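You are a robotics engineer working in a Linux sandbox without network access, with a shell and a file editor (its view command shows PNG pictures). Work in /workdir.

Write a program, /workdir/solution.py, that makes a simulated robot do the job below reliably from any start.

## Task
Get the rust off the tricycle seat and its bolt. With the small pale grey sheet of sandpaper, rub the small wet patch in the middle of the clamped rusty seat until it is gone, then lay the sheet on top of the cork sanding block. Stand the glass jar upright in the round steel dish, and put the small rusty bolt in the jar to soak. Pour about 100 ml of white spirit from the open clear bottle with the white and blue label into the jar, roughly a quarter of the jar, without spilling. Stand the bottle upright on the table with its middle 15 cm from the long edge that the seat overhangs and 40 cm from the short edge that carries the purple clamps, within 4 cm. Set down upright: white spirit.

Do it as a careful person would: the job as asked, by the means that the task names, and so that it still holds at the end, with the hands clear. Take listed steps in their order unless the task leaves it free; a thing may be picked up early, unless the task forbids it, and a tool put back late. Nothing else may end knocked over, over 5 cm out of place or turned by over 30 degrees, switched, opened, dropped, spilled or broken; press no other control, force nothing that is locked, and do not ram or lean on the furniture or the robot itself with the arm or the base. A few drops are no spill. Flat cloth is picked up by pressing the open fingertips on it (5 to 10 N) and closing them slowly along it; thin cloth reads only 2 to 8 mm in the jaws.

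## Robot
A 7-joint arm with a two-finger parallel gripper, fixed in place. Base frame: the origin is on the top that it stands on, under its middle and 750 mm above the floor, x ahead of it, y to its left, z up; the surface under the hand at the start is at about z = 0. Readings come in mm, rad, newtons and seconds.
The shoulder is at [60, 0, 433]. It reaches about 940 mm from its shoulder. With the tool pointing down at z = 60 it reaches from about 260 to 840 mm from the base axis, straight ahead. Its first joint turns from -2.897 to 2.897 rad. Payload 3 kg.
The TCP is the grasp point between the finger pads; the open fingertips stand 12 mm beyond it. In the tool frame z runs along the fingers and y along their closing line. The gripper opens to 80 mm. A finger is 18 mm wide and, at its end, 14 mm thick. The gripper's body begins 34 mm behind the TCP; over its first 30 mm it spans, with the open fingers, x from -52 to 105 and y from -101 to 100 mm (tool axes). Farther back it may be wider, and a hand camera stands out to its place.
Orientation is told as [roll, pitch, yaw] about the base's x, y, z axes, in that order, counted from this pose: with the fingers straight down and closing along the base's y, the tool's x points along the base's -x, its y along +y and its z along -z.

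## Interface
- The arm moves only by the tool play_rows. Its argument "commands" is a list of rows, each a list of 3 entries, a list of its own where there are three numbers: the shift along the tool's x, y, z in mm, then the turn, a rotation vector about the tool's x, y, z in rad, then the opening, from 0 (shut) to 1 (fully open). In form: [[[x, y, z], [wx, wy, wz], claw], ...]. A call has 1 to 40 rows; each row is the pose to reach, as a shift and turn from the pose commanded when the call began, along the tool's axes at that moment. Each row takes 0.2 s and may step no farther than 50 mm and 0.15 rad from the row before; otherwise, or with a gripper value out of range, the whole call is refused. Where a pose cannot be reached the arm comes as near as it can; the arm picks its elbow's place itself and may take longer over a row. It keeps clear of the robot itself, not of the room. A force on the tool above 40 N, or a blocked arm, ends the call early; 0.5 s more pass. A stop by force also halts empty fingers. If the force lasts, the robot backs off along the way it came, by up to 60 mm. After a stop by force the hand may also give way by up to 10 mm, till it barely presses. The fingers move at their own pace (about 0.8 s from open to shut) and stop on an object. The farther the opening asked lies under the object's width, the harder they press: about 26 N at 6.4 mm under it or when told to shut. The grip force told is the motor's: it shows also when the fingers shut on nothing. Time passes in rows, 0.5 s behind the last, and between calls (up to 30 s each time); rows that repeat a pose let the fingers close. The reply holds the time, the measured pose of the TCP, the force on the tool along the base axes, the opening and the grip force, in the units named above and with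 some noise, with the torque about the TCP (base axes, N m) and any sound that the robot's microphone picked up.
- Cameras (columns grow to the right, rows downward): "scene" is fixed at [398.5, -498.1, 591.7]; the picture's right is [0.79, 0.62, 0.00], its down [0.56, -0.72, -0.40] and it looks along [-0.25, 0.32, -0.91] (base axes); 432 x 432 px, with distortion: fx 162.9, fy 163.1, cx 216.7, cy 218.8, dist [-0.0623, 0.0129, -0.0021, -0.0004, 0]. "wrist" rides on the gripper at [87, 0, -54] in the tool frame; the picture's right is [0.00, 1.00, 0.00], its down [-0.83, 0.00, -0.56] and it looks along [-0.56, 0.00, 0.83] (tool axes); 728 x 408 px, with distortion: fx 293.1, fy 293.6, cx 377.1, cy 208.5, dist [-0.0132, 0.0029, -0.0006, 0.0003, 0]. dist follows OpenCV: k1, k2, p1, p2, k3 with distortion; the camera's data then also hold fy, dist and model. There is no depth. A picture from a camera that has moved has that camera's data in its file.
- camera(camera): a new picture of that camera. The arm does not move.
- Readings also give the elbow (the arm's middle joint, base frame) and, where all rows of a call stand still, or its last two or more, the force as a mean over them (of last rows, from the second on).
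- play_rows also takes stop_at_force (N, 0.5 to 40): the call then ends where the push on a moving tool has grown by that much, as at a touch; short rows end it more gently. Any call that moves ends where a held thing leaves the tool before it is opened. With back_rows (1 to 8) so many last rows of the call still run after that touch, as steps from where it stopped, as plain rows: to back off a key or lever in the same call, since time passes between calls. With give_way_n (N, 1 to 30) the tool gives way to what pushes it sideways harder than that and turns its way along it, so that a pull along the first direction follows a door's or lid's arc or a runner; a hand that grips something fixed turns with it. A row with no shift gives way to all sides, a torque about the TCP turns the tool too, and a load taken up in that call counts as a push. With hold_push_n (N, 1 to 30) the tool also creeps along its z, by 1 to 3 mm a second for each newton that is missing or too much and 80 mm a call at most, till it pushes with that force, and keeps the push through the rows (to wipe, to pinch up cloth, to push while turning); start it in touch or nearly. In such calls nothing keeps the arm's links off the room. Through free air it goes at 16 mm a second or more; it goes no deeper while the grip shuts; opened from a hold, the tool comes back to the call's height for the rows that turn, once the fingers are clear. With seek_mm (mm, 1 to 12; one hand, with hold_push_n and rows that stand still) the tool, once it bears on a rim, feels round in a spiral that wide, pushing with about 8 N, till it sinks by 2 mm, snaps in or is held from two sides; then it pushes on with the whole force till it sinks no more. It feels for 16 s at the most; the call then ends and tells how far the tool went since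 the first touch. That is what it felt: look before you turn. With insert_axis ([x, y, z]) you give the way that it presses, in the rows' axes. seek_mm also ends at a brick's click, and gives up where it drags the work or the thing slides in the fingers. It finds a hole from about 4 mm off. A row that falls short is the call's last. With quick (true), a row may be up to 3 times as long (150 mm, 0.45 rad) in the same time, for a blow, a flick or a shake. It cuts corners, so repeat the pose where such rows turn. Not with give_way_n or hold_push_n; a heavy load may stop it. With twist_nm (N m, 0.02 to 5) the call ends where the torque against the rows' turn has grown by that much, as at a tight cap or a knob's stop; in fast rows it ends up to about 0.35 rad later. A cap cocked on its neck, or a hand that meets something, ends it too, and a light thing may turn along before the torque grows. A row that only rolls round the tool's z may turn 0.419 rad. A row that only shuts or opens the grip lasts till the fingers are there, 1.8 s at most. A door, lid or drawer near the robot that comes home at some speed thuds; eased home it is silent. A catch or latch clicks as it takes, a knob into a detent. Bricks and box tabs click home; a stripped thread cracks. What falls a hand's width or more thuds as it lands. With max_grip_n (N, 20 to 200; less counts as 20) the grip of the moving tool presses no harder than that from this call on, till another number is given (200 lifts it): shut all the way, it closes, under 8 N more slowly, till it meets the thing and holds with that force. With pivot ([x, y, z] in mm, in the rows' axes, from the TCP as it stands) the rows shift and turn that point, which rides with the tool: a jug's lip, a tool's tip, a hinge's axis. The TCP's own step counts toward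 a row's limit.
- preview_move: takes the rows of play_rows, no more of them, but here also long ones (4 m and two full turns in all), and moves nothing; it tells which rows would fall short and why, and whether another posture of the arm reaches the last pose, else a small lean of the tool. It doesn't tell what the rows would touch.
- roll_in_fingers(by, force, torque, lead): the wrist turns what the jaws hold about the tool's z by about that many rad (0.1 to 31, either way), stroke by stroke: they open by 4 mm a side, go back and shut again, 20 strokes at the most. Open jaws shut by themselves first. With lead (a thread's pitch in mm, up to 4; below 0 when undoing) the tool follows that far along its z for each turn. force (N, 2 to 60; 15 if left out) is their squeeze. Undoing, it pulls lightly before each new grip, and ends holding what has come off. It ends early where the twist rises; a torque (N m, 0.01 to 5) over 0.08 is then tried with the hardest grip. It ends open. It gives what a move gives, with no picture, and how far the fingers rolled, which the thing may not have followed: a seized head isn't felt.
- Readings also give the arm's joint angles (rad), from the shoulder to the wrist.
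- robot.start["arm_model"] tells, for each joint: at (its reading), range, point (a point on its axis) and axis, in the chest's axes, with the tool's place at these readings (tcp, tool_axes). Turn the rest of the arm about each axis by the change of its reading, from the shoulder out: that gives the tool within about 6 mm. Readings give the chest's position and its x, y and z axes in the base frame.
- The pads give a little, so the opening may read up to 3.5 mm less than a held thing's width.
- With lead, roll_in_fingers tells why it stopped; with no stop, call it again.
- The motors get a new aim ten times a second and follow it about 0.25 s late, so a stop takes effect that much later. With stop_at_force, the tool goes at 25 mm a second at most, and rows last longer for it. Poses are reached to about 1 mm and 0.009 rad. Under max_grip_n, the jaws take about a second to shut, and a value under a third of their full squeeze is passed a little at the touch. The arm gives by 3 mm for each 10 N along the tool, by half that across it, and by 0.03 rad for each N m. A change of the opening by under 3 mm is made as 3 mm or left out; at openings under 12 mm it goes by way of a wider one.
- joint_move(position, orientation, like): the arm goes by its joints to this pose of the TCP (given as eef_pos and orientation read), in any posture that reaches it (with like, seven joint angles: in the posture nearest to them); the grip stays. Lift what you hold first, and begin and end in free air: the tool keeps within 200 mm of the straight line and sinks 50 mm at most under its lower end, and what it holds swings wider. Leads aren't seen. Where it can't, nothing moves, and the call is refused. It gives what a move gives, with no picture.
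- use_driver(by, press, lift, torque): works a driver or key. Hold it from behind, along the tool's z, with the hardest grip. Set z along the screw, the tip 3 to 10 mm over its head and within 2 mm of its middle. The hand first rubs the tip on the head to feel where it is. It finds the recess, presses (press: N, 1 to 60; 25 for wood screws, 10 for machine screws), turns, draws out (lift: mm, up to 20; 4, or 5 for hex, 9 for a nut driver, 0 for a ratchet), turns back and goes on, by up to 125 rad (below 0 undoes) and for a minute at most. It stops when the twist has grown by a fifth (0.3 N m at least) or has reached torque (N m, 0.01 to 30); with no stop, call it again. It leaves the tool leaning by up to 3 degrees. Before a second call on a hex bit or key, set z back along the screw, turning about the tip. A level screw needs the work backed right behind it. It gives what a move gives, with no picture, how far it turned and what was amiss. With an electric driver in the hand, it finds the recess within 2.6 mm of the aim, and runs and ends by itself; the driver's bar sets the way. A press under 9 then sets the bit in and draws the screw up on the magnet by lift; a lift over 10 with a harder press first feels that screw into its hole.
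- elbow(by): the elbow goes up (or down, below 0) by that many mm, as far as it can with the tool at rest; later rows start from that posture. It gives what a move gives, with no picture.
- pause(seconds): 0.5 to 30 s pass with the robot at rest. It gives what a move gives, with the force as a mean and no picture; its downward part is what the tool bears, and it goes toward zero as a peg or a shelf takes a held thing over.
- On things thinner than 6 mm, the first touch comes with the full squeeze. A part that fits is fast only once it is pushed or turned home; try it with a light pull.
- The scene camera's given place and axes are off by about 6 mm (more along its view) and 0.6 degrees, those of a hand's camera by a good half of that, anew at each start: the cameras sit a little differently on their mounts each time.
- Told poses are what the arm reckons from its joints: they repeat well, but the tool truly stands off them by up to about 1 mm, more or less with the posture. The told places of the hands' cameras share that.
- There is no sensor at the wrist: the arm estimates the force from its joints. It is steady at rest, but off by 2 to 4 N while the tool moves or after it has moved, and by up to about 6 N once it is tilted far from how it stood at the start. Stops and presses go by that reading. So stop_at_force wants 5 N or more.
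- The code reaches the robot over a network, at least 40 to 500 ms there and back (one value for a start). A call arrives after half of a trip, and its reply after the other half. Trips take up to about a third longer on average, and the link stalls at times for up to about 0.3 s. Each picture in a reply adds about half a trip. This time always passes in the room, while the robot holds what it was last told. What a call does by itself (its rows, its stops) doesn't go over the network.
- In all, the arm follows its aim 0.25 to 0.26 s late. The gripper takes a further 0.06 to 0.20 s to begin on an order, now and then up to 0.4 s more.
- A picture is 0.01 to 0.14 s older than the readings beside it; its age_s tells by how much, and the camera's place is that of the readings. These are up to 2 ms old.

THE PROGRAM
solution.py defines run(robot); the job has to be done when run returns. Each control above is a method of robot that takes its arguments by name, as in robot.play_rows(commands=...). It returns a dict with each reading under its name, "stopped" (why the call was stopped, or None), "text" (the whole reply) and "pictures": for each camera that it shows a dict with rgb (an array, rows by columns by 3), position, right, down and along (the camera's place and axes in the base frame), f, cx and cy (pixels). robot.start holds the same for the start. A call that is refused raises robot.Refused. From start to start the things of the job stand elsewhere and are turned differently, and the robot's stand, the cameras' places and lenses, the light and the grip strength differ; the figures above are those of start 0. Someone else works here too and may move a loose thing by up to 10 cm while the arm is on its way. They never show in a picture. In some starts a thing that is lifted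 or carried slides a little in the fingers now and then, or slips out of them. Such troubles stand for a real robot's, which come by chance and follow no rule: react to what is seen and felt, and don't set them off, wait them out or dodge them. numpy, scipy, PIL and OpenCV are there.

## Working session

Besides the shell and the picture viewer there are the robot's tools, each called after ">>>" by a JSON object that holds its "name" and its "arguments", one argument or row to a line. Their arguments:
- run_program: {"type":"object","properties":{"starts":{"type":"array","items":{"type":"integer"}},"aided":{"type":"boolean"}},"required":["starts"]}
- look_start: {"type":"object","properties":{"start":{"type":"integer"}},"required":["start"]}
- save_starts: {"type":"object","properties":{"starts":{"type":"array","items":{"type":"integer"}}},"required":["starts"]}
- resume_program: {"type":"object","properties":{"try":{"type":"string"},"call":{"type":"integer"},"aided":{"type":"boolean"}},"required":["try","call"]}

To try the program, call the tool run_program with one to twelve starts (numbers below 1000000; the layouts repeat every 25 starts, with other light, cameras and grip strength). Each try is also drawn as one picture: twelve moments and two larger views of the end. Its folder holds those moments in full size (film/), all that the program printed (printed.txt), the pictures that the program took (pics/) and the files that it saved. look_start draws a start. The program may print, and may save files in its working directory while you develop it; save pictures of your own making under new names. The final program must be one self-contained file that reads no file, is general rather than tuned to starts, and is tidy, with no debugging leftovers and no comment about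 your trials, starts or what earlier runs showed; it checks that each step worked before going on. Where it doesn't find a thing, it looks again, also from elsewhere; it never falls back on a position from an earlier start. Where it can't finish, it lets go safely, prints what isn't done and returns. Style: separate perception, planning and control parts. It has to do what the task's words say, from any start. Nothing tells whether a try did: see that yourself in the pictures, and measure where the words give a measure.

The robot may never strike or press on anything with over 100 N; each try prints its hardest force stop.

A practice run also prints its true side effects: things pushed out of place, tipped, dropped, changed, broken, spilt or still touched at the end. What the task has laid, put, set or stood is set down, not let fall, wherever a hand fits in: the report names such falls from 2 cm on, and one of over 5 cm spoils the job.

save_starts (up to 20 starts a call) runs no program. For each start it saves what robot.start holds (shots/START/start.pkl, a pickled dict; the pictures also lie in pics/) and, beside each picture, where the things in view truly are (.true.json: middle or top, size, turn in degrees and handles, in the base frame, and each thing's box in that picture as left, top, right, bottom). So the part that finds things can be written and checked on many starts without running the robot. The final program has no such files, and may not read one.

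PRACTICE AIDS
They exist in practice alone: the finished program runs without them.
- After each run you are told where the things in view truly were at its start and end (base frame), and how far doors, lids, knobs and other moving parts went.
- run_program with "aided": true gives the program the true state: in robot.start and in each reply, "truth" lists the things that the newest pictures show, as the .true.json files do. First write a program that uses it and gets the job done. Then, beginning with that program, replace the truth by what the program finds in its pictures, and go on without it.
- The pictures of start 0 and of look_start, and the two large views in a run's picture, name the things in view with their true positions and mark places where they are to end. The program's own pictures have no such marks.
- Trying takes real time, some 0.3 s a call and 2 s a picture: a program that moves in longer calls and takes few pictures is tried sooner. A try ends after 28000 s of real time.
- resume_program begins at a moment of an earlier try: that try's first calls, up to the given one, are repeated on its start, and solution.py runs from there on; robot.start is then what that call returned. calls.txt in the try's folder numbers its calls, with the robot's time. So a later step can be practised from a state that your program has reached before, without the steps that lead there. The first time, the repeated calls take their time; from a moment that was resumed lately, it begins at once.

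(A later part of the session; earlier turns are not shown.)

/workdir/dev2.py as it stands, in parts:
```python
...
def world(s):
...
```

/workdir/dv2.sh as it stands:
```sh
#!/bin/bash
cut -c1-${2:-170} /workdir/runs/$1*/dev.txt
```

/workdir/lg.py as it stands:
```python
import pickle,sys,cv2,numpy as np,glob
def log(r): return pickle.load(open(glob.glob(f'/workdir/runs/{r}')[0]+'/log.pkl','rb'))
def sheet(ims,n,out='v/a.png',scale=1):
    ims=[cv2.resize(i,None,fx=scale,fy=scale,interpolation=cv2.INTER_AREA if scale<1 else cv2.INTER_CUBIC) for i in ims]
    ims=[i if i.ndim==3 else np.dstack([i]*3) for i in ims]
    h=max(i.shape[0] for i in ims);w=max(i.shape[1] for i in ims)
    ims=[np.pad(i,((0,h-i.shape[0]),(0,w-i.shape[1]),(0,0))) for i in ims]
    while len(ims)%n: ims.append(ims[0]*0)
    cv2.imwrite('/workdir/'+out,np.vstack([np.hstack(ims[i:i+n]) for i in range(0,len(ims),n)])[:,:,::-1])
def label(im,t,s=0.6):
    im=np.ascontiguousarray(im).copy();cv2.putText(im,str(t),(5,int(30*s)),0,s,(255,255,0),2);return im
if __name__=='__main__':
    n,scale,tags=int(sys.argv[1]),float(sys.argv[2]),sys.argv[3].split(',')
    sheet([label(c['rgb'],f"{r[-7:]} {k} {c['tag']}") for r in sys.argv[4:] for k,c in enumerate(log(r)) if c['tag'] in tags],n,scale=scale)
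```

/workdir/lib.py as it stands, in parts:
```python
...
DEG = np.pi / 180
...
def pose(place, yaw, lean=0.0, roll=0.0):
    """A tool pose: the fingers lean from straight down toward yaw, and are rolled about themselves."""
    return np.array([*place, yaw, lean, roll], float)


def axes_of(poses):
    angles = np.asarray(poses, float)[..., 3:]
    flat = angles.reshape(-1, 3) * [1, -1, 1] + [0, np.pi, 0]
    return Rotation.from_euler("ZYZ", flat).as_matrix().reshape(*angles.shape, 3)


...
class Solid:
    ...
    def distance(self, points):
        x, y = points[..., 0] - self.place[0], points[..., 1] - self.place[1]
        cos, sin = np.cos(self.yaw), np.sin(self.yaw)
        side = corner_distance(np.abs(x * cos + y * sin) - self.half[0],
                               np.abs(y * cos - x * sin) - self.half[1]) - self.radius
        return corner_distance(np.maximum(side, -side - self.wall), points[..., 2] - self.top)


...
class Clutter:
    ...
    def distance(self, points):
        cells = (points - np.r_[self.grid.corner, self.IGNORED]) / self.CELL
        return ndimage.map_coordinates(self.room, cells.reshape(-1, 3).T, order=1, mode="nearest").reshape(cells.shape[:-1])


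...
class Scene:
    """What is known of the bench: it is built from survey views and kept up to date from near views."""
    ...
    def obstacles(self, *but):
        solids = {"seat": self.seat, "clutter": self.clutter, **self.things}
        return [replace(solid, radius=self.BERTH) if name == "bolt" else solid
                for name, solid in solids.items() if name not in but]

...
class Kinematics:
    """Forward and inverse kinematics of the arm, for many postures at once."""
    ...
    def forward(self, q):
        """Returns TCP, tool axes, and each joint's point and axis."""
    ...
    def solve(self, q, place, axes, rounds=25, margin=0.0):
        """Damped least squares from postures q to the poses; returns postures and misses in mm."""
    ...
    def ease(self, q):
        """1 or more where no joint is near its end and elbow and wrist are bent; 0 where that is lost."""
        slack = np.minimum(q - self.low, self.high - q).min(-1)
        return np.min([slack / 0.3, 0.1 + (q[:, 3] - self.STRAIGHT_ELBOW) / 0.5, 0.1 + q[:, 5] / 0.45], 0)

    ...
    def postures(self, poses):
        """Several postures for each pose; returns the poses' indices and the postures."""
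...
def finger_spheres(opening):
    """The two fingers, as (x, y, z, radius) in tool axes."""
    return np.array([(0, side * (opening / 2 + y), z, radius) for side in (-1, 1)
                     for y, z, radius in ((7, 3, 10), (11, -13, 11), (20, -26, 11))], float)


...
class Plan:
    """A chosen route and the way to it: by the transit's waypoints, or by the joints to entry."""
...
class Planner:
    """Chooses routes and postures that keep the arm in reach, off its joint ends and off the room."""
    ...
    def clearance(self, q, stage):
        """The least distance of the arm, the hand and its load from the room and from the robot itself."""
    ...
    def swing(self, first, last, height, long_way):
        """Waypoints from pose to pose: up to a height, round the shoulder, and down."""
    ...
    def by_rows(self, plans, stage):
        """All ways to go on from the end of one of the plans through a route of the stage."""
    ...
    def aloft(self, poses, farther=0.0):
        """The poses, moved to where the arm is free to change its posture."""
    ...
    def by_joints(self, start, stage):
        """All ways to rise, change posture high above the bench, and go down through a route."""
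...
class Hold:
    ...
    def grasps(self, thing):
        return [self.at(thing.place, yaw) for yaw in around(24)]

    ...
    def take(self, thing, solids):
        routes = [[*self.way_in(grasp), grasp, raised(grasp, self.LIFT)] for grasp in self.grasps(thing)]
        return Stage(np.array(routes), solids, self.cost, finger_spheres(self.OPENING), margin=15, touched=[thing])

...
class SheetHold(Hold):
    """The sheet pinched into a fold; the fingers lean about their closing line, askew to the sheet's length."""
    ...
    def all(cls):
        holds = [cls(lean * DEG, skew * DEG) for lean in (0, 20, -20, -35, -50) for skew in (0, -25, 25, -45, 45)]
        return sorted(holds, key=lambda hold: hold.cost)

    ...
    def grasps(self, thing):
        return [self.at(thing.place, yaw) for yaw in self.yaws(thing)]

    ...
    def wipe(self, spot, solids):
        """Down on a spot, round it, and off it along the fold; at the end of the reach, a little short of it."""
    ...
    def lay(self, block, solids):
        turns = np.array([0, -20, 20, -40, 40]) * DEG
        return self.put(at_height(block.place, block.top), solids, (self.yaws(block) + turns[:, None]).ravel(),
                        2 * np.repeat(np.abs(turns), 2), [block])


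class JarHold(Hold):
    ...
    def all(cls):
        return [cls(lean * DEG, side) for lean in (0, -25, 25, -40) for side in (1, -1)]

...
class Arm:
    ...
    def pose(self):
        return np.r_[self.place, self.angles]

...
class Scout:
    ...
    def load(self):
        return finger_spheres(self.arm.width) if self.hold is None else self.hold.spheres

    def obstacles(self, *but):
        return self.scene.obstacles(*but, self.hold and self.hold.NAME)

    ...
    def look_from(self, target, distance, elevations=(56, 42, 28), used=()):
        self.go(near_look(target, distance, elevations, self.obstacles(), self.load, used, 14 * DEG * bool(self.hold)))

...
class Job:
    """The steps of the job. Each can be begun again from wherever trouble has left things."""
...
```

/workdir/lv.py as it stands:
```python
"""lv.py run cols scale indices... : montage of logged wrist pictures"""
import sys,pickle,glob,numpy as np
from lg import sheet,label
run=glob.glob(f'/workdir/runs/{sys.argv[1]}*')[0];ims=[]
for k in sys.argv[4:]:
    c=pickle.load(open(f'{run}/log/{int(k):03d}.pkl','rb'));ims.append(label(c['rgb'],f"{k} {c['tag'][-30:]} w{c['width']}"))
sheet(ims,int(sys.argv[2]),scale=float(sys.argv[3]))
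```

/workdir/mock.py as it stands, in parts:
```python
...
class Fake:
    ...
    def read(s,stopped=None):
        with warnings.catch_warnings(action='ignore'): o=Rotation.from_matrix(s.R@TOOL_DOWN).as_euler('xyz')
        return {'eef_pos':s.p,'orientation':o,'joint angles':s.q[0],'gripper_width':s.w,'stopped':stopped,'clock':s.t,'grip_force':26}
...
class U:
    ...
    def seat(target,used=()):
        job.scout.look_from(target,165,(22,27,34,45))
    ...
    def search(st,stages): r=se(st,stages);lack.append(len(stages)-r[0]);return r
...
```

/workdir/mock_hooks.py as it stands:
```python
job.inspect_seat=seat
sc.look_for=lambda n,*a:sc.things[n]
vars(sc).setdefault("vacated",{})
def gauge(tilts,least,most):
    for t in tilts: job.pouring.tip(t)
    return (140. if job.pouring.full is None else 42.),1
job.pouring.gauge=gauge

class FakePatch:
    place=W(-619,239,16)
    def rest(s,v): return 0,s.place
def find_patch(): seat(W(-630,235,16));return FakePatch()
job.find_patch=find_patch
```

>>> {"name": "resume_program", "arguments": {
  "try": "053_start187",
  "call": 55,
  "aided": true
}}

```text
start 187: the program crashed; ended at 167 s after 21 calls; force stops 1, the hardest at 40 N; side effects: sandpaper is still touched; picture: runs/055_start187/film.png
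truly, at the start (base frame, mm): sandpaper middle [380.0, 70.0, 1.0], its own corners [[352.0, 107.0, 0.0], [371.0, 25.0, 0.0], [408.0, 33.0, 0.0], [389.0, 115.0, 0.0]], 100% lying open; sanding block middle [470.0, 56.0, 15.0], turned 13.0 degrees; glass jar middle [107.0, 275.0, 50.0], turned -153.0 degrees; steel parts dish middle [168.0, -203.0, 21.0], turned -82.0 degrees; white spirit bottle middle [498.0, -163.0, 122.0], turned -175.0 degrees; work table top [380.0, -370.0, 0.0], turned -90.0 degrees; lamp head middle [515.0, -291.0, 218.0], turned to 0.0 degrees (shut -30.0, open 30.0); lamp button middle [516.0, -274.0, 145.0], slid to -0.0 (shut 0.0, open 4.0); cordless drill middle [330.0, -318.0, 146.0], turned -90.0 degrees; work lamp middle [515.0, -298.0, 142.0], turned 88.0 degrees; grey primer can cap middle [588.0, -405.0, 186.0], turned -80.0 degrees; cordless drill wire brush middle [330.0, -463.0, 202.0], turned to 0.0 degrees (shut 0.0, open 360.0); red paint can cap middle [592.0, -490.0, 186.0], turned -105.0 degrees; battery pack middle [515.0, -298.0, 28.0], turned 88.0 degrees; battery pack middle [330.0, -290.0, 28.0], turned -90.0 degrees; grey primer spray can middle [588.0, -405.0, 90.0], turned -80.0 degrees
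truly, at the end (base frame, mm): sandpaper middle [380.0, 70.0, 0.0], its own corners [[352.0, 106.0, 0.0], [372.0, 24.0, 0.0], [409.0, 33.0, 0.0], [389.0, 115.0, 0.0]], 100% lying open; sanding block middle [470.0, 56.0, 15.0], turned 13.0 degrees; glass jar middle [107.0, 275.0, 50.0], turned -153.0 degrees; steel parts dish middle [168.0, -203.0, 21.0], turned -82.0 degrees; white spirit bottle middle [498.0, -163.0, 122.0], turned -175.0 degrees; side bar clamp middle [467.0, 345.0, -112.0], turned -77.0 degrees; tricycle seat middle [594.0, 250.0, 8.0], turned -90.0 degrees; side clamp release lever middle [458.0, 383.0, -40.0], turned to -0.0 degrees (shut 0.0, open 12.0); side clamp jaw middle [459.0, 377.0, -72.0], slid to 45.6 (shut 0.0, open 195.0); side clamp trigger middle [447.0, 430.0, -93.0], turned to -0.0 degrees (shut 0.0, open 17.0); corner bar clamp middle [630.0, 351.0, -112.0], turned -88.0 degrees; battery pack middle [515.0, -298.0, 28.0], turned 88.0 degrees; work lamp middle [515.0, -298.0, 142.0], turned 88.0 degrees; corner clamp release lever middle [629.0, 389.0, -40.0], turned to -0.0 degrees (shut 0.0, open 12.0); corner clamp jaw middle [629.0, 384.0, -72.0], slid to 45.6 (shut 0.0, open 195.0); lamp head middle [515.0, -291.0, 218.0], turned to 0.0 degrees (shut -30.0, open 30.0)
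truly, parts that move: lamp head turns from -30 (shut) to 30 (open) degrees: 0 at the start, 0 to 0 on the way, 0 at the end; lamp button slides from 0 (shut) to 4 (open) mm: -0 at the start, -0 to -0 on the way, -0 at the end; cordless drill wire brush turns from 0 (shut) to 360 (open) degrees: 0 at the start, 0 to 0 on the way, 0 at the end; side clamp release lever turns from 0 (shut) to 12 (open) degrees: -0 at the start, -0 to -0 on the way, -0 at the end; corner clamp release lever turns from 0 (shut) to 12 (open) degrees: -0 at the start, -0 to -0 on the way, -0 at the end; side clamp jaw slides from 0 (shut) to 195 (open) mm: 45.6 at the start, 45.6 to 45.6 on the way, 45.6 at the end; corner clamp jaw slides from 0 (shut) to 195 (open) mm: 45.6 at the start, 45.6 to 45.6 on the way, 45.6 at the end; side clamp trigger turns from 0 (shut) to 17 (open) degrees: -0 at the start, -0 to -0 on the way, -0 at the end
Traceback (most recent call last):
  File "solution.py", line 13, in run
    arm.press([arm.pose]*6,f);s(f'press {f}')
    ~~~~~~~~~^^^^^^^^^^^^^^^^
  File "/workdir/lib.py", line 1783, in press
    raise Trouble(f"pressing was stopped: {stopped}")
lib.Trouble: pressing was stopped: stopped in row 5: the force on the tool passed its limit at 40 N (the readings are from after the stop); the commanded pose is now the measured one
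```

```bash
cd /workdir && ./dv2.sh 055; python lv.py 055 3 0.62 2 3 4
```

```text
  jump ok off 78 sink 0 len 269 dq 0.03
#0 patch [-619.6  239.4] 1157 0.59
#1 look sheet [-439.6   -0.4    0. ] [1.03, 0.4, -0.38] err 0.5
view [1.5, -1.0, 2.2] [0.09, 0.07, 0.04] [24.7  8.8 96. ] 50.0 [0.06, 0.23, 0.45]
near [2.1, -1.5, 0.6] [0.19, 0.17, -0.02] [ 0.2 -0.2 25.5] 50.0 [-0.18, -0.12, -0.3]
pause [2.1, -1.4, 0.8] [0.2, 0.16, -0.05] [ 0.1 -0.2 25.6] 50.0 [-0.06, -0.12, -0.3]
8 [1.6, -1.5, 0.9] [0.11, 0.18, -0.01] [ 0.2 -0.5  7.8] 50.0 [0.03, 0.17, 0.4]
pause [1.6, -1.6, 0.9] [0.11, 0.18, 0.0] [ 0.1 -0.4  7.9] 50.0 [0.07, 0.17, 0.29]
5 [1.0, -0.8, 0.7] [0.0, 0.05, 0.03] [0.  0.7 4.9] 50.0 [-0.12, -0.0, -0.3]
pause [1.0, -0.8, 0.7] [-0.01, 0.03, 0.04] [0.1 0.7 5. ] 50.0 [-0.12, -0.12, -0.3]
  touch 1.7 w 50.0 F [1.0, -0.8, 0.7] -> [1.7, -0.5, 3.5]
touch [1.7, -0.5, 3.5] [0.22, 0.07, -0.06] [0.1 0.2 1.7] 50.0 [0.07, 0.17, 0.29]
pause [1.4, -0.6, 1.5] [0.12, 0.09, -0.01] [0.2 0.2 1.8] 50.0 [0.07, 0.17, 0.29]
press 3 [1.5, -0.9, 1.2] [0.1, 0.08, 0.0] [ 0.2 -0.3  1.8] 50.0 [0.07, -0.12, -0.2]
press 5 [2.2, -2.1, 0.8] [0.16, 0.16, -0.18] [0. 0. 2.] 50.0 [0.07, -0.12, -0.2]
press 7 [0.5, 0.6, 14.8] [0.08, -0.03, -0.01] [ 0.2 -0.1  1.6] 50.0 [-0.1, -0.23, 0.29]
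press 7 [1.4, -1.5, 1.4] [0.17, -0.02, -0.02] [-0.1  0.5  2.2] 50.0 [0.07, 0.23, -0.2]
press 9 [-0.2, 0.5, 23.7] [0.18, 0.09, -0.04] [0.6 0.1 1.5] 50.0 [-0.11, 0.23, 0.29]
  STOP stopped in row 5: the force on the tool passed its limit at 40 N (the readings are from after the stop); the commanded p press [-438.8   -3.9   16.2]
Traceback (most recent call last):
  File "solution.py", line 13, in run
    arm.press([arm.pose]*6,f);s(f'press {f}')
    ~~~~~~~~~^^^^^^^^^^^^^^^^
  File "/workdir/lib.py", line 1783, in press
    raise Trouble(f"pressing was stopped: {stopped}")
lib.Trouble: pressing was stopped: stopped in row 5: the force on the tool passed its limit at 40 N (the readings are from after the stop); the commanded pose is now the 
Traceback (most recent call last):
  File "/workdir/lv.py", line 6, in <module>
    c=pickle.load(open(f'{run}/log/{int(k):03d}.pkl','rb'));ims.append(label(c['rgb'],f"{k} {c['tag'][-30:]} w{c['width']}"))
                  ~~~~^^^^^^^^^^^^^^^^^^^^^^^^^^^^^^^^^^^^
FileNotFoundError: [Errno 2] No such file or directory: '/workdir/runs/055_start187/log/002.pkl'
```

View /workdir/v/a.png

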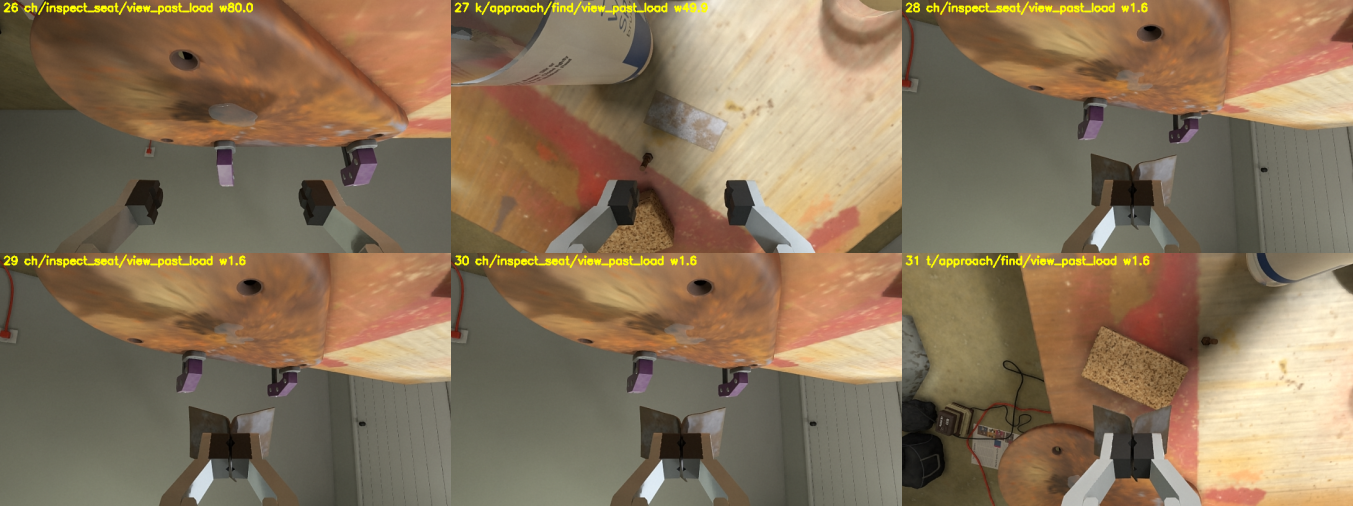

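```bash
cd /workdir && export OMP_NUM_THREADS=1 OPENBLAS_NUM_THREADS=1 && cat mock.py | head -70; cat src/k_kin.py
```

```text
"""Offline run of the job's control and planning: perfect arm, no perception. usage: mock.py run_or_start ..."""
import sys,os,time,pickle,glob
import lib
from lib import *
from dev2 import world,sheet_of
from multiprocessing import Pool
class Refused(Exception): pass
class Fake:
    Refused=Refused
    def __init__(s,S):
        s.start=pickle.load(open(f'/workdir/shots/{S%25}/start.pkl','rb'));s.kin=Kinematics(s.start);s.q=np.array(s.start['joint angles'])[None];s.w=80;s.t=0;s.job=None
        s.p=np.array(s.start['eef_pos']);s.R=Rotation.from_euler('xyz',s.start['orientation']).as_matrix()@TOOL_DOWN;s.jumps=0;s.ease=9
    def read(s,stopped=None):
        with warnings.catch_warnings(action='ignore'): o=Rotation.from_matrix(s.R@TOOL_DOWN).as_euler('xyz')
        return {'eef_pos':s.p,'orientation':o,'joint angles':s.q[0],'gripper_width':s.w,'stopped':stopped,'clock':s.t,'grip_force':26}
    def play_rows(s,commands,stop_at_force=None,**k):
        assert len(commands)<=40
        p,R=s.p,s.R;last=(np.zeros(3),Rotation.identity())
        for sh,tu,cl in commands:
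            r=Rotation.from_rotvec(tu)
            if np.linalg.norm(sh-last[0])>50 or (last[1].inv()*r).magnitude()>0.15 or not 0<=cl<=1: raise Refused('row')
            last=(np.array(sh),r);s.p,s.R=p+R@sh,R@r.as_matrix();s.q,miss=s.kin.solve(s.q,s.p,s.R,8);s.t+=0.2;s.ease=min(s.ease,s.kin.ease(s.q)[0])
            if miss[0]>5: print('   short',miss)
            s.w=cl*80 if cl>0 else (70 if s.R[2,0]>0.9 or s.w==70 else 0 if abs(s.w-13)<0.01 or s.w==0 else 4)
        s.t+=0.5
        if stop_at_force==5.0: s.p=s.p+UP*(8 if abs(s.w-4)>0 or not isinstance(s.job.scout.hold,BoltHold) else 5);return s.read('touch')
        return s.read()
    def joint_move(s,position,orientation,like):
        s.p=np.array(position);s.R=Rotation.from_euler('xyz',orientation).as_matrix()@TOOL_DOWN;s.q=np.array(like)[None];s.t+=4;s.jumps+=1;return s.read()
    def elbow(s,by):
        z0=s.kin.forward(s.q)[2][0,3,2]
        for _ in range(60):
            tcp,tool,pts,ax=s.kin.forward(s.q);J=np.concatenate([np.cross(ax,tcp[:,None]-pts)/300,ax],2)[0];n=np.linalg.svd(J.T)[2][-1]
            qs,m=s.kin.solve(s.q+np.array([n,-n])*0.05,s.p,s.R,4);z=s.kin.forward(qs)[2][:,3,2]*np.sign(by)-1e3*(m>1);k=z.argmax()
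            if z[k]<=pts[0,3,2]*np.sign(by) or abs(pts[0,3,2]-z0)>abs(by): break
            s.q=qs[k][None]
        return s.read()
    def pause(s,seconds): s.t+=seconds;return s.read()
class U:
    top=300
    def __init__(s,fx): s.fx=fx
    def distance(s,p): return np.min([f.distance(p) for f in s.fx[1:]],0)
def one(arg):
    S=int(arg.split('start')[-1]);robot=Fake(S);job=robot.job=Job(robot);sc=job.scene;W,yaw,th,fx=world(S);out=[]
    if 'start' in arg:
        st=pickle.load(open(f'runs/{arg}/before_rub_patch.pkl','rb'));vars(sc).update(st['scene']);job.arm.angles=st['angles'];robot.p=st['pose'][:3];robot.R=axes_of(st['pose']);robot.q=st['joints'][None];job.arm.reading=robot.read()
    else:
        hid={2:(-284,-117),5:(-448,-189),7:(-487,-87),19:(-470,-197),21:(-432,-169),22:(-486,-61)}
        sc.things=dict(th,sheet=replace(sheet_of(W,yaw),place=W(-440,0,0)));sc.things.setdefault('bolt',Solid(W(*hid.get(S,(-500,-60)),0) if S else np.array([69.,-160,0]),6,29.))
        sc.seat=Solid(W(-622,240,16),85,16);sc.clutter=U(fx);sc.corner=Corner(W(-720,270,0),heading(yaw),heading(yaw-np.pi/2));sc.middle=W(-440,0,0)
    job.scout.view=lambda:None;job.scout.find=lambda n,p:sc.things[n]
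    job.line_up=lambda h,g:g
    def seat(target,used=()):
        job.scout.look_from(target,165,(22,27,34,45))
    exec(open('mock_hooks.py').read(),dict(globals(),**locals()))
    ch=job.scout.planner.choose;se=job.scout.planner.search;lack=[]
    def search(st,stages): r=se(st,stages);lack.append(len(stages)-r[0]);return r
    job.scout.planner.search=search
    def choose(*a):
        lack.clear();pickle.dump((Planner(robot.kin),*a),open(f'v/last{S}.pkl','wb'));w,p=ch(*a)
        if min(lack): pickle.dump((Planner(robot.kin),*a),open(f'v/lack{S}.pkl','wb'))
        out.append(f"{'?'*min(lack)}{w or ''}{'j' if p.entry is not None else ''}{'!' if p.mark<0.25 else '.'}");return w,p
    job.scout.planner.choose=choose
    t=time.time()
    for words,step in job.steps[1:]:
        out.append(' '+step.__name__[:5]+':')
        try: step()
        except (Trouble,Refused) as e: out.append(f'FAIL({e})');break
        if step.__name__=='pour': out.append(f"lip{job.pouring.lay_path().heights[-3]:.0f}")
    return f"{arg} {time.time()-t:.0f}s sim{robot.t:.0f} ease{robot.ease:.2f}"+''.join(out)
class Kinematics:
    """Forward and inverse kinematics of the arm, for many postures at once."""

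    STRAIGHT_ELBOW = 0.47

    def __init__(self, start):
        model = start["arm_model"]
        chest = np.array(start["chest axes"], float)
        origin = np.array(start["chest position"], float)
        self.home = np.array(model["at"], float)
        self.low, self.high = np.array(model["range"], float).T
        self.points = origin + np.array(model["point"]) @ chest
        self.axes = unit(np.array(model["axis"]) @ chest)
        self.tcp = origin + np.array(model["tcp"]) @ chest
        self.tool = Rotation.from_matrix((np.array(model["tool_axes"]) @ chest).T).as_matrix()
        self.shoulder = self.points[0]
        self.cross = np.array([np.cross(np.eye(3), a) for a in self.axes])

    def forward(self, q):
        """Returns TCP, tool axes, and each joint's point and axis."""
        q = np.atleast_2d(q) - self.home
        count = len(q)
        rot, shift = np.tile(np.eye(3), (count, 1, 1)), np.zeros((count, 3))
        points, axes = np.empty((count, 7, 3)), np.empty((count, 7, 3))
        for j, cross in enumerate(self.cross):
            points[:, j] = rot @ self.points[j] + shift
            axes[:, j] = rot @ self.axes[j]
            angle = q[:, j, None, None]
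            rot = rot @ (np.eye(3) + np.sin(angle) * cross + (1 - np.cos(angle)) * (cross @ cross))
            shift = points[:, j] - rot @ self.points[j]
        return rot @ self.tcp + shift, rot @ self.tool, points, axes

    def solve(self, q, place, axes, rounds=25, margin=0.0):
        """Damped least squares from postures q to the poses; returns postures and misses in mm."""
        q = np.array(np.atleast_2d(q), float)
        lever = 300.0
        for step in range(rounds + 1):
            tcp, tool, points, joint_axes = self.forward(q)
            error = np.hstack([(place - tcp) / lever, rotvec(axes @ tool.transpose(0, 2, 1))])
            miss = lever * np.linalg.norm(error, axis=1)
            if step == rounds or miss.max() < 0.05:
                return q, miss
            jac = np.concatenate([np.cross(joint_axes, tcp[:, None] - points) / lever, joint_axes], 2)
            for _ in range(2):
                gram = jac.transpose(0, 2, 1) @ jac + 1e-3 * np.eye(6)
                change = (jac @ np.linalg.solve(gram, error[..., None]))[..., 0]
                blocked = (((q <= self.low + margin) & (change < 0))
                           | ((q >= self.high - margin) & (change > 0)))
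                if not blocked.any():
                    break
                jac = jac * ~blocked[..., None]
            change /= np.maximum(1, np.abs(change).max(1, keepdims=True) / 0.5)
            q = np.clip(q + change, self.low + margin, self.high - margin)

    def ease(self, q):
        """1 or more where no joint is near its end and elbow and wrist are bent; 0 where that is lost."""
        slack = np.minimum(q - self.low, self.high - q).min(-1)
        return np.min([slack / 0.3, 0.1 + (q[:, 3] - self.STRAIGHT_ELBOW) / 0.5, 0.1 + q[:, 5] / 0.45], 0)

    def swivel(self, q):
        """0 with the elbow on top, 1 with the arm lying on its side."""
        return self.forward(q)[3][:, 3, 2] ** 2

    def postures(self, poses):
        """Several postures for each pose; returns the poses' indices and the postures."""
        arms = [(0.0, 0.3, 0.0), (-0.6, 0.3, 0.6), (0.6, 0.3, -0.6), (-0.9, 0.9, 1.3), (0.9, 0.9, -1.3)]
        seeds = np.array([(*arm, 1.9, twist, 1.2, roll) for arm in arms for twist in (-1.6, 0.0, 1.6)
                          for roll in (-2.3, 0.6)])
        indices = np.repeat(np.arange(len(poses)), len(seeds))
        q = np.tile(seeds, (len(poses), 1))
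        q[:, 0] += bearing(poses[indices, :3] - self.shoulder)
        q, miss = self.solve(q, poses[indices, :3], axes_of(poses[indices]), 30, 0.25)
        kept = []
        for k in np.flatnonzero(miss < 1):
            if all(indices[j] != indices[k] or np.abs(q[j] - q[k]).max() > 0.3 for j in kept[-len(seeds):]):
                kept.append(k)
        return indices[kept], q[kept]
```

```bash
cd /workdir && export OMP_NUM_THREADS=1 OPENBLAS_NUM_THREADS=1 && cat > t17.py <<'E'
"""t17.py run : marks of each sheet hold"""
from mock import *
def go(arg):
    S=int(arg.split('start')[-1]);robot=Fake(S);job=robot.job=Job(robot);sc=job.scene
    st=pickle.load(open(f'runs/{arg}/before_rub_patch.pkl','rb'));vars(sc).update(st['scene']);job.arm.angles=st['angles'];robot.p=st['pose'][:3];robot.R=axes_of(st['pose']);robot.q=st['joints'][None];job.arm.reading=robot.read()
    W,yaw,th,fx=world(S);job.scout.look_from(sc.seat.place,165,(22,27,34,45));P=job.scout.planner;out=[]
    for h in SheetHold.all()[:int(os.environ.get('N',9))]:
        stages=[h.take(sc.things['sheet'],sc.obstacles('sheet')),h.wipe(W(-619,239,16),sc.obstacles('sheet','seat')),h.lay(sc.things['block'],sc.obstacles('sheet','block'))]
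        r=[P.search([Plan(-1,job.arm.pose[None],job.arm.joints)],stages[:k]) for k in (1,3)]
        out.append(f"{h.lean/DEG:.0f}/{h.skew/DEG:.0f}: {r[0][0]} {r[0][1].mark:.2f} | {r[1][0]} {r[1][1].mark:.2f}")
    return arg+'  '+';  '.join(out)
with Pool(2) as p:
    for o in p.imap(go,sys.argv[1:]): print(o,flush=True)
E
python t17.py 053_start187 053_start158 053_start174 051_start157 052_start167 051_start160
```

```text
053_start187  0/0: 0 0.00 | 0 0.00;  20/0: 0 0.00 | 0 0.00;  -20/0: 1 0.55 | 3 3.32;  -35/0: 0 0.00 | 0 0.00;  0/-25: 1 -0.14 | 3 2.46;  0/25: 0 0.00 | 0 0.00;  -50/0: 0 0.00 | 0 0.00;  20/-25: 0 0.00 | 0 0.00;  20/25: 1 -1.14 | 3 1.41
053_start158  0/0: 0 0.00 | 0 0.00;  20/0: 0 0.00 | 0 0.00;  -20/0: 0 0.00 | 0 0.00;  -35/0: 0 0.00 | 0 0.00;  0/-25: 0 0.00 | 0 0.00;  0/25: 1 -0.75 | 3 1.91;  -50/0: 0 0.00 | 0 0.00;  20/-25: 0 0.00 | 0 0.00;  20/25: 0 0.00 | 0 0.00
053_start174  0/0: 1 -0.09 | 3 2.55;  20/0: 0 0.00 | 0 0.00;  -20/0: 1 0.84 | 3 3.71;  -35/0: 1 -3.03 | 3 -1.78;  0/-25: 1 -0.63 | 3 2.00;  0/25: 1 0.30 | 3 2.78;  -50/0: 0 0.00 | 0 0.00;  20/-25: 0 0.00 | 0 0.00;  20/25: 1 -0.08 | 3 2.10
051_start157  0/0: 1 0.72 | 3 2.71;  20/0: 1 1.00 | 3 3.21;  -20/0: 1 0.83 | 3 3.27;  -35/0: 1 0.72 | 3 3.53;  0/-25: 1 0.10 | 3 2.61;  0/25: 1 0.20 | 3 1.84;  -50/0: 1 -0.10 | 3 2.70;  20/-25: 1 0.12 | 3 2.55;  20/25: 1 0.03 | 3 1.38
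052_start167  0/0: 0 0.00 | 0 0.00;  20/0: 0 0.00 | 0 0.00;  -20/0: 1 0.40 | 3 3.25;  -35/0: 0 0.00 | 0 0.00;  0/-25: 1 -0.10 | 3 2.35;  0/25: 0 0.00 | 0 0.00;  -50/0: 0 0.00 | 0 0.00;  20/-25: 0 0.00 | 0 0.00;  20/25: 0 0.00 | 0 0.00
051_start160  0/0: 0 0.00 | 0 0.00;  20/0: 0 0.00 | 0 0.00;  -20/0: 0 0.00 | 0 0.00;  -35/0: 0 0.00 | 0 0.00;  0/-25: 0 0.00 | 0 0.00;  0/25: 0 0.00 | 0 0.00;  -50/0: 0 0.00 | 0 0.00;  20/-25: 0 0.00 | 0 0.00;  20/25: 1 -0.55 | 3 2.02
```

```bash
cd /workdir && export OMP_NUM_THREADS=1 OPENBLAS_NUM_THREADS=1 && cat > t18.py <<'E'
from lib import *
import pickle,sys
np.set_printoptions(precision=0,suppress=True)
for arg in sys.argv[1:]:
    st=pickle.load(open(f'runs/{arg}/before_rub_patch.pkl','rb'));sc=Scene();vars(sc).update(st['scene']);print(arg)
    for h in (SheetHold(),SheetHold(-20*DEG),SheetHold(0,25*DEG),SheetHold(0,-25*DEG)):
      for g in h.grasps(sc.things['sheet']):
        sp=np.vstack([Planner.HAND,finger_spheres(h.OPENING)]);c=g[:3]+sp[:,:3]@axes_of(g).T;o=[]
        for n,s in {'seat':sc.seat,'clutter':sc.clutter,**sc.things}.items():
            if n=='sheet': continue
            if n=='bolt': s=replace(s,radius=16)
            d=s.distance(c)-sp[:,3];k=d.argmin()
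            if d[k]<18: o.append(f"{n} {d[k]:.1f} {sp[k]}")
        print('  ',round(h.lean/DEG),round(h.skew/DEG),o)
E
python t18.py 053_start187 053_start158 053_start174 052_start167 051_start160
```

```text
053_start187
   0 0 ['block 16.6 [-24. -50. -34.   0.]']
   0 0 ['block 16.6 [ 24.  50. -34.   0.]']
   -20 0 ['block 8.1 [-24. -50. -34.   0.]']
   -20 0 ['block 13.4 [ 0. 32.  3. 10.]']
   0 25 ['block 4.0 [  0. -38. -26.  11.]']
   0 25 ['block 4.0 [  0.  38. -26.  11.]']
   0 -25 ['block 17.6 [-24.   0. -34.   0.]']
   0 -25 ['block 17.6 [ 24.   0. -34.   0.]']
053_start158
   0 0 ['bottle -22.0 [  30. -101.  -70.    0.]']
   0 0 ['bottle -22.0 [-30. 101. -70.   0.]']
   -20 0 ['bottle -9.1 [  24. -101.  -34.    0.]', 'bolt 13.4 [-24. -25. -34.   0.]']
   -20 0 ['bottle -26.3 [-30. 101. -70.   0.]']
   0 25 ['bottle 6.8 [   0.  -60. -132.   32.]', 'bolt 16.3 [  0. -29. -13.  11.]']
   0 25 ['bottle 7.1 [   0.    0. -225.   55.]', 'bolt 16.3 [  0.  29. -13.  11.]']
   0 -25 ['bottle -29.9 [   0.  -60. -132.   32.]']
   0 -25 ['bottle -14.0 [ 24. 101. -34.   0.]']
053_start174
   0 0 ['dish 4.0 [  24. -101.  -34.    0.]']
   0 0 ['dish 4.0 [-24. 101. -34.   0.]']
   -20 0 ['dish 12.7 [  24. -101.  -34.    0.]', 'block 13.7 [-52. -20. -50.   0.]']
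   -20 0 ['dish 2.4 [-24. 101. -34.   0.]']
   0 25 ['block 16.6 [-24. -76. -34.   0.]']
   0 25 ['block 16.6 [ 24.  76. -34.   0.]']
   0 -25 ['dish 4.0 [ -24. -101.  -34.    0.]']
   0 -25 ['dish 4.0 [-24. 101. -34.   0.]']
052_start167
   0 0 ['jar -6.4 [ 30. 101. -70.   0.]', 'bolt 12.0 [  0. -45. -26.  11.]']
   0 0 ['jar -6.4 [ -30. -101.  -70.    0.]', 'bolt 12.0 [  0.  45. -26.  11.]']
   -20 0 ['jar 7.8 [ 24. 101. -34.   0.]', 'bolt 9.1 [-24. -76. -34.   0.]']
   -20 0 ['jar -22.4 [ -30. -101.  -70.    0.]', 'bolt 15.7 [  0.  45. -26.  11.]']
   0 25 ['jar -11.5 [ 24. 101. -34.   0.]', 'bolt 11.0 [  0. -38. -26.  11.]']
   0 25 ['jar -11.5 [ -24. -101.  -34.    0.]', 'bolt 11.0 [  0.  38. -26.  11.]']
   0 -25 ['jar 14.1 [110.  18. -85.   0.]']
   0 -25 []
051_start160
   0 0 ['jar -2.8 [-24. 101. -34.   0.]']
   0 0 ['jar -2.8 [  24. -101.  -34.    0.]']
   -20 0 ['jar -6.8 [ 30. 101. -70.   0.]']
   -20 0 ['jar -8.3 [  30. -101.  -70.    0.]']
   0 25 ['jar -6.8 [-30. 101. -70.   0.]']
   0 25 ['jar -6.8 [  30. -101.  -70.    0.]']
   0 -25 ['jar -9.5 [ 30. 101. -70.   0.]']
   0 -25 ['jar -9.5 [ -30. -101.  -70.    0.]']
```

```bash
cd /workdir && export OMP_NUM_THREADS=1 OPENBLAS_NUM_THREADS=1 && cat > t19.py <<'E'
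from mock import *
np.set_printoptions(precision=2,suppress=True,linewidth=200)
arg='053_start187';S=187;robot=Fake(S);job=robot.job=Job(robot);sc=job.scene
st=pickle.load(open(f'runs/{arg}/before_rub_patch.pkl','rb'));vars(sc).update(st['scene']);job.arm.angles=st['angles'];robot.p=st['pose'][:3];robot.R=axes_of(st['pose']);robot.q=st['joints'][None];job.arm.reading=robot.read()
job.scout.look_from(sc.seat.place,165,(22,27,34,45));P=job.scout.planner;print(job.arm.pose,job.arm.joints)
h=SheetHold();stage=h.take(sc.things['sheet'],sc.obstacles('sheet'));print(stage.routes)
for k in range(2):
  for j in range(3):
    idx,q=P.kin.postures(stage.routes[k:k+1,j]);print(k,j,len(q),P.clearance(q,stage)[:8],P.kin.ease(q)[:8])
start=Plan(-1,job.arm.pose[None],job.arm.joints)
print(len(P.by_rows([start],stage)),len(P.by_joints(start,stage)))
idx,q=P.kin.postures(P.aloft(stage.routes[:,0]));print(q,P.clearance(q,stage))
E
python t19.py
```

```text
[620.   215.39  81.33   1.57   0.59   0.  ] [ 0.32  0.78 -0.03  1.92  1.22  0.62 -2.35]
[[[379.6   70.9  112.     0.24   0.     0.  ]
  [379.6   70.9   37.     0.24   0.     0.  ]
  [379.6   70.9   12.     0.24   0.     0.  ]
  [379.6   70.9   72.     0.24   0.     0.  ]]

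 [[379.6   70.9  112.     3.39   0.     0.  ]
  [379.6   70.9   37.     3.39   0.     0.  ]
  [379.6   70.9   12.     3.39   0.     0.  ]
  [379.6   70.9   72.     3.39   0.     0.  ]]]
0 0 7 [74.07 74.07 74.07 37.82 60.89 74.07 74.07] [0.32 0.13 0.54 1.06 0.71 1.09 1.08]
0 1 13 [19.04 19.04 19.04 19.04 19.04 19.04 19.04 19.04] [ 0.   -0.51 -0.46 -0.08 -0.62  0.67 -0.52 -0.2 ]
0 2 11 [16.6 16.6 16.6 16.6 16.6 16.6 16.6 16.6] [ 0.29 -0.62 -0.57  0.01 -0.62  0.7  -0.57 -0.1 ]
1 0 7 [74.07 74.07 74.07 74.07 53.57 37.88 57.37] [ 0.25 -0.55 -0.62 -0.62  0.93  1.07  0.8 ]
1 1 13 [19.04 19.04 19.04 19.04 19.04 19.04 19.04 19.04] [ 0.07 -0.21 -0.47  0.04 -0.46 -0.16  0.72 -0.53]
1 2 10 [16.6 16.6 16.6 16.6 16.6 16.6 16.6 16.6] [ 0.2  -0.09 -0.58 -0.57 -0.07  0.75 -0.62  0.17]
0 0
[[ 1.16 -0.97 -0.94  2.79 -0.8   1.2   0.6 ]
 [-0.72 -0.97  0.94  2.79  0.8   1.2  -0.66]
 [-1.88  1.1   2.12  2.77 -0.9   1.31  0.69]
 [ 2.28  1.16 -2.09  2.76  0.94  1.37 -0.78]
 [ 1.15 -0.97 -0.94  2.79 -0.8   1.2  -2.54]
 [-1.88  1.1   2.12  2.77 -0.91  1.32 -2.45]] [ 62.48 -89.91  54.69 -63.05  62.72  54.54]
```

```bash
cd /workdir && export OMP_NUM_THREADS=1 OPENBLAS_NUM_THREADS=1 && cat >> t19.py <<'E'
print(P.kin.low,P.kin.high)
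for j in range(3):
    idx,q=P.kin.postures(stage.routes[0:1,j]);print(np.c_[q,P.kin.ease(q)][:7])
for h in (112,200,350):
    tr=P.swing(start.route[-1],stage.routes[0][0],h,0);q=start.posture[None]
    for a,b in zip(tr,tr[1:]):
        for p in np.linspace(a,b,8): q,m=P.kin.solve(q,p[:3],axes_of(p),3)
        print(h,b,q[0],m,P.kin.ease(q),P.clearance(q,stage.on_the_way))
E
python t19.py | tail -46
```

```text
 [ 2.28  1.16 -2.09  2.76  0.94  1.37 -0.78]
 [ 1.15 -0.97 -0.94  2.79 -0.8   1.2  -2.54]
 [-1.88  1.1   2.12  2.77 -0.91  1.32 -2.45]] [ 62.48 -89.91  54.69 -63.05  62.72  54.54]
[-2.86 -1.73 -2.86  0.1  -2.86 -0.58 -3.65] [2.86 1.73 2.86 3.04 2.86 3.12 2.08]
[[-0.31  0.37  0.26  2.75 -1.23  0.1   0.91  0.32]
 [ 0.49  0.35 -0.04  2.79  1.    0.02 -0.79  0.13]
 [ 1.01  0.42 -0.49  2.73  1.36  0.2  -1.05  0.54]
 [-1.35  0.98  1.12  2.72 -1.7   0.85  1.03  1.06]
 [-0.74  0.47  0.64  2.72 -1.43  0.27  1.03  0.71]
 [-1.62 -0.65  2.21  2.71  1.57  0.51 -1.11  1.09]
 [ 1.67  0.81 -1.05  2.71  1.64  0.68 -1.1   1.08]]
[[ 0.04  0.68 -0.07  2.44 -1.96 -0.04  1.71  0.  ]
 [ 0.05  0.68  0.3   2.69  0.74 -0.28 -0.68 -0.51]
 [ 0.26  0.65 -0.07  2.75 -0.17 -0.25  0.12 -0.46]
 [ 0.33  0.69  0.11  2.41  2.06 -0.08 -1.89 -0.08]
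 [ 0.49  0.73 -0.44  2.62 -1.09 -0.33  0.97 -0.62]
 [-0.49  0.72  0.38  2.52 -1.82  0.25  1.38  0.67]
 [ 0.39  0.68 -0.31  2.69 -0.78 -0.28  0.66 -0.52]]
[[-0.16  0.77  0.11  2.41 -1.98  0.08  1.65  0.29]
 [ 0.05  0.77  0.27  2.65  0.63 -0.33 -0.61 -0.62]
 [ 0.27  0.75 -0.08  2.7  -0.18 -0.3   0.13 -0.57]
 [ 0.38  0.78  0.05  2.34  2.19 -0.04 -2.02  0.01]
 [ 0.39  0.77 -0.27  2.65 -0.63 -0.33  0.55 -0.62]
 [-0.47  0.81  0.36  2.46 -1.91  0.27  1.46  0.7 ]
 [ 0.18  0.74  0.07  2.7   0.15 -0.3  -0.16 -0.57]]
112 [620.   215.39 112.     1.57   0.59   0.  ] [ 0.33  0.71 -0.04  1.96  1.18  0.64 -2.31] [0.02] [1.53] [83.5]
112 [574.71 180.57 112.     1.31   0.47   0.  ] [ 0.38  0.6  -0.04  2.17  1.37  0.41 -2.25] [0.] [1.01] [76.57]
112 [527.89 148.66 112.     1.04   0.35   0.  ] [ 0.42  0.53 -0.03  2.32  1.52  0.22 -2.13] [0.] [0.59] [85.25]
112 [479.68 119.71 112.     0.77   0.24   0.  ] [ 0.47  0.48 -0.02  2.44  1.58  0.09 -1.9 ] [0.01] [0.29] [69.1]
112 [430.2   93.77 112.     0.51   0.12   0.  ] [ 0.54  0.42 -0.06  2.6   1.42  0.03 -1.45] [0.03] [0.16] [69.01]
112 [379.6   70.9  112.     0.24   0.     0.  ] [ 0.71  0.37 -0.22  2.75  1.2   0.09 -0.95] [0.01] [0.29] [74.07]
112 [379.6   70.9  112.     0.24   0.     0.  ] [ 0.71  0.37 -0.22  2.75  1.2   0.09 -0.95] [0.01] [0.29] [74.07]
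200 [620.   215.39 200.     1.57   0.59   0.  ] [ 0.37  0.5  -0.1   2.05  1.06  0.71 -2.15] [0.] [1.69] [120.45]
200 [574.71 180.57 200.     1.31   0.47   0.  ] [ 0.44  0.37 -0.12  2.28  1.14  0.48 -2.  ] [0.] [1.16] [118.88]
200 [527.89 148.66 200.     1.04   0.35   0.  ] [ 0.53  0.26 -0.16  2.47  1.12  0.28 -1.73] [0.] [0.73] [117.22]
200 [479.68 119.71 200.     0.77   0.24   0.  ] [ 0.67  0.17 -0.27  2.66  0.9   0.17 -1.25] [0.02] [0.47] [118.06]
200 [430.2   93.77 200.     0.51   0.12   0.  ] [ 0.88  0.05 -0.57  2.84  0.32  0.15 -0.51] [0.01] [0.44] [90.57]
200 [379.6   70.9  200.     0.24   0.     0.  ] [ 0.8  -0.1  -0.64  2.95 -0.21  0.28  0.12] [0.] [0.3] [55.69]
200 [379.6   70.9  112.     0.24   0.     0.  ] [ 0.44  0.34 -0.    2.8   0.93  0.   -0.73] [0.02] [0.1] [74.08]
350 [620.   215.39 350.     1.57   0.59   0.  ] [ 0.41  0.21 -0.17  2.07  0.83  0.89 -1.87] [0.01] [2.07] [117.92]
350 [574.71 180.57 350.     1.31   0.47   0.  ] [ 0.46  0.03 -0.19  2.33  0.7   0.66 -1.57] [0.] [1.56] [116.97]
350 [527.89 148.66 350.     1.04   0.35   0.  ] [ 0.44 -0.14 -0.16  2.54  0.45  0.53 -1.13] [0.] [1.27] [119.02]
350 [479.68 119.71 350.     0.77   0.24   0.  ] [ 0.32 -0.3  -0.06  2.69  0.19  0.55 -0.67] [0.] [1.17] [124.91]
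350 [430.2   93.77 350.     0.51   0.12   0.  ] [ 0.2  -0.45  0.04  2.79  0.08  0.69 -0.33] [0.] [0.83] [109.3]
350 [379.6   70.9  350.     0.24   0.     0.  ] [ 0.13 -0.59  0.1   2.86  0.07  0.87 -0.08] [0.] [0.58] [92.29]
350 [379.6   70.9  112.     0.24   0.     0.  ] [ 0.2   0.32 -0.04  2.87 -0.22 -0.05  0.14] [0.] [-0.02] [74.07]
```

```bash
cd /workdir && export OMP_NUM_THREADS=1 OPENBLAS_NUM_THREADS=1 && cat > t20.py <<'E'
from lib import *
import pickle
np.set_printoptions(precision=3,suppress=True,linewidth=200)
k=Kinematics(pickle.load(open('shots/0/start.pkl','rb')))
def smin(q):
    tcp,tool,p,a=k.forward(q);J=np.concatenate([np.cross(a,tcp[:,None]-p)/300,a],2);return np.linalg.svd(J)[1][:,-1]
for q2,q4 in ((0.7,2.7),(0.3,2.4),(0.0,2.4),(1.0,1.5)):
  print(q2,q4)
  for q5 in (0,0.5,1.0,1.3,1.57,2.0):
    print('  ',q5,smin(np.array([[0,q2,0,q4,q5,q6,0] for q6 in (-0.5,-0.3,-0.15,0,0.15,0.3,0.5,1.0)])))
E
python t20.py; grep -n "q\[:, 5\]" -r old src | head
```

```text
0.7 2.7
   0 [0.349 0.351 0.366 0.397 0.443 0.503 0.528 0.562]
   0.5 [0.273 0.26  0.265 0.283 0.314 0.353 0.413 0.541]
   1.0 [0.172 0.139 0.137 0.158 0.195 0.242 0.311 0.489]
   1.3 [0.131 0.075 0.067 0.1   0.15  0.205 0.28  0.465]
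   1.57 [0.125 0.046 0.013 0.073 0.133 0.192 0.27  0.452]
   2.0 [0.195 0.13  0.106 0.119 0.16  0.21  0.281 0.444]
0.3 2.4
   0 [0.202 0.15  0.135 0.155 0.204 0.271 0.374 0.519]
   0.5 [0.179 0.124 0.11  0.134 0.185 0.248 0.34  0.511]
   1.0 [0.138 0.075 0.063 0.101 0.157 0.218 0.303 0.492]
   1.3 [0.122 0.049 0.036 0.088 0.148 0.209 0.291 0.481]
   1.57 [0.121 0.04  0.022 0.083 0.145 0.206 0.287 0.474]
   2.0 [0.149 0.07  0.048 0.091 0.15  0.21  0.289 0.469]
0.0 2.4
   0 [0.15  0.067 0.001 0.069 0.142 0.218 0.325 0.519]
   0.5 [0.141 0.06  0.005 0.072 0.141 0.213 0.312 0.511]
   1.0 [0.125 0.046 0.015 0.078 0.142 0.207 0.295 0.493]
   1.3 [0.12  0.041 0.02  0.081 0.143 0.206 0.289 0.483]
   1.57 [0.121 0.04  0.022 0.083 0.145 0.206 0.287 0.476]
   2.0 [0.135 0.047 0.019 0.083 0.147 0.208 0.287 0.469]
1.0 1.5
   0 [0.28  0.268 0.285 0.321 0.371 0.398 0.377 0.346]
   0.5 [0.225 0.212 0.227 0.259 0.298 0.334 0.359 0.355]
   1.0 [0.137 0.114 0.133 0.173 0.221 0.27  0.325 0.376]
   1.3 [0.099 0.054 0.077 0.128 0.184 0.239 0.306 0.391]
   1.57 [0.096 0.02  0.04  0.101 0.161 0.22  0.293 0.404]
   2.0 [0.151 0.099 0.085 0.109 0.156 0.21  0.284 0.423]
old/src1/k_kin.py:58:        return np.min([slack / 0.3, 0.1 + (q[:, 3] - self.STRAIGHT_ELBOW) / 0.5, 0.1 + q[:, 5] / 0.45], 0)
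old/lib1.py:753:        return np.min([slack / 0.3, 0.1 + (q[:, 3] - self.STRAIGHT_ELBOW) / 0.5, 0.1 + q[:, 5] / 0.45], 0)
src/k_kin.py:58:        return np.min([slack / 0.3, 0.1 + (q[:, 3] - self.STRAIGHT_ELBOW) / 0.5, 0.1 + q[:, 5] / 0.45], 0)
```

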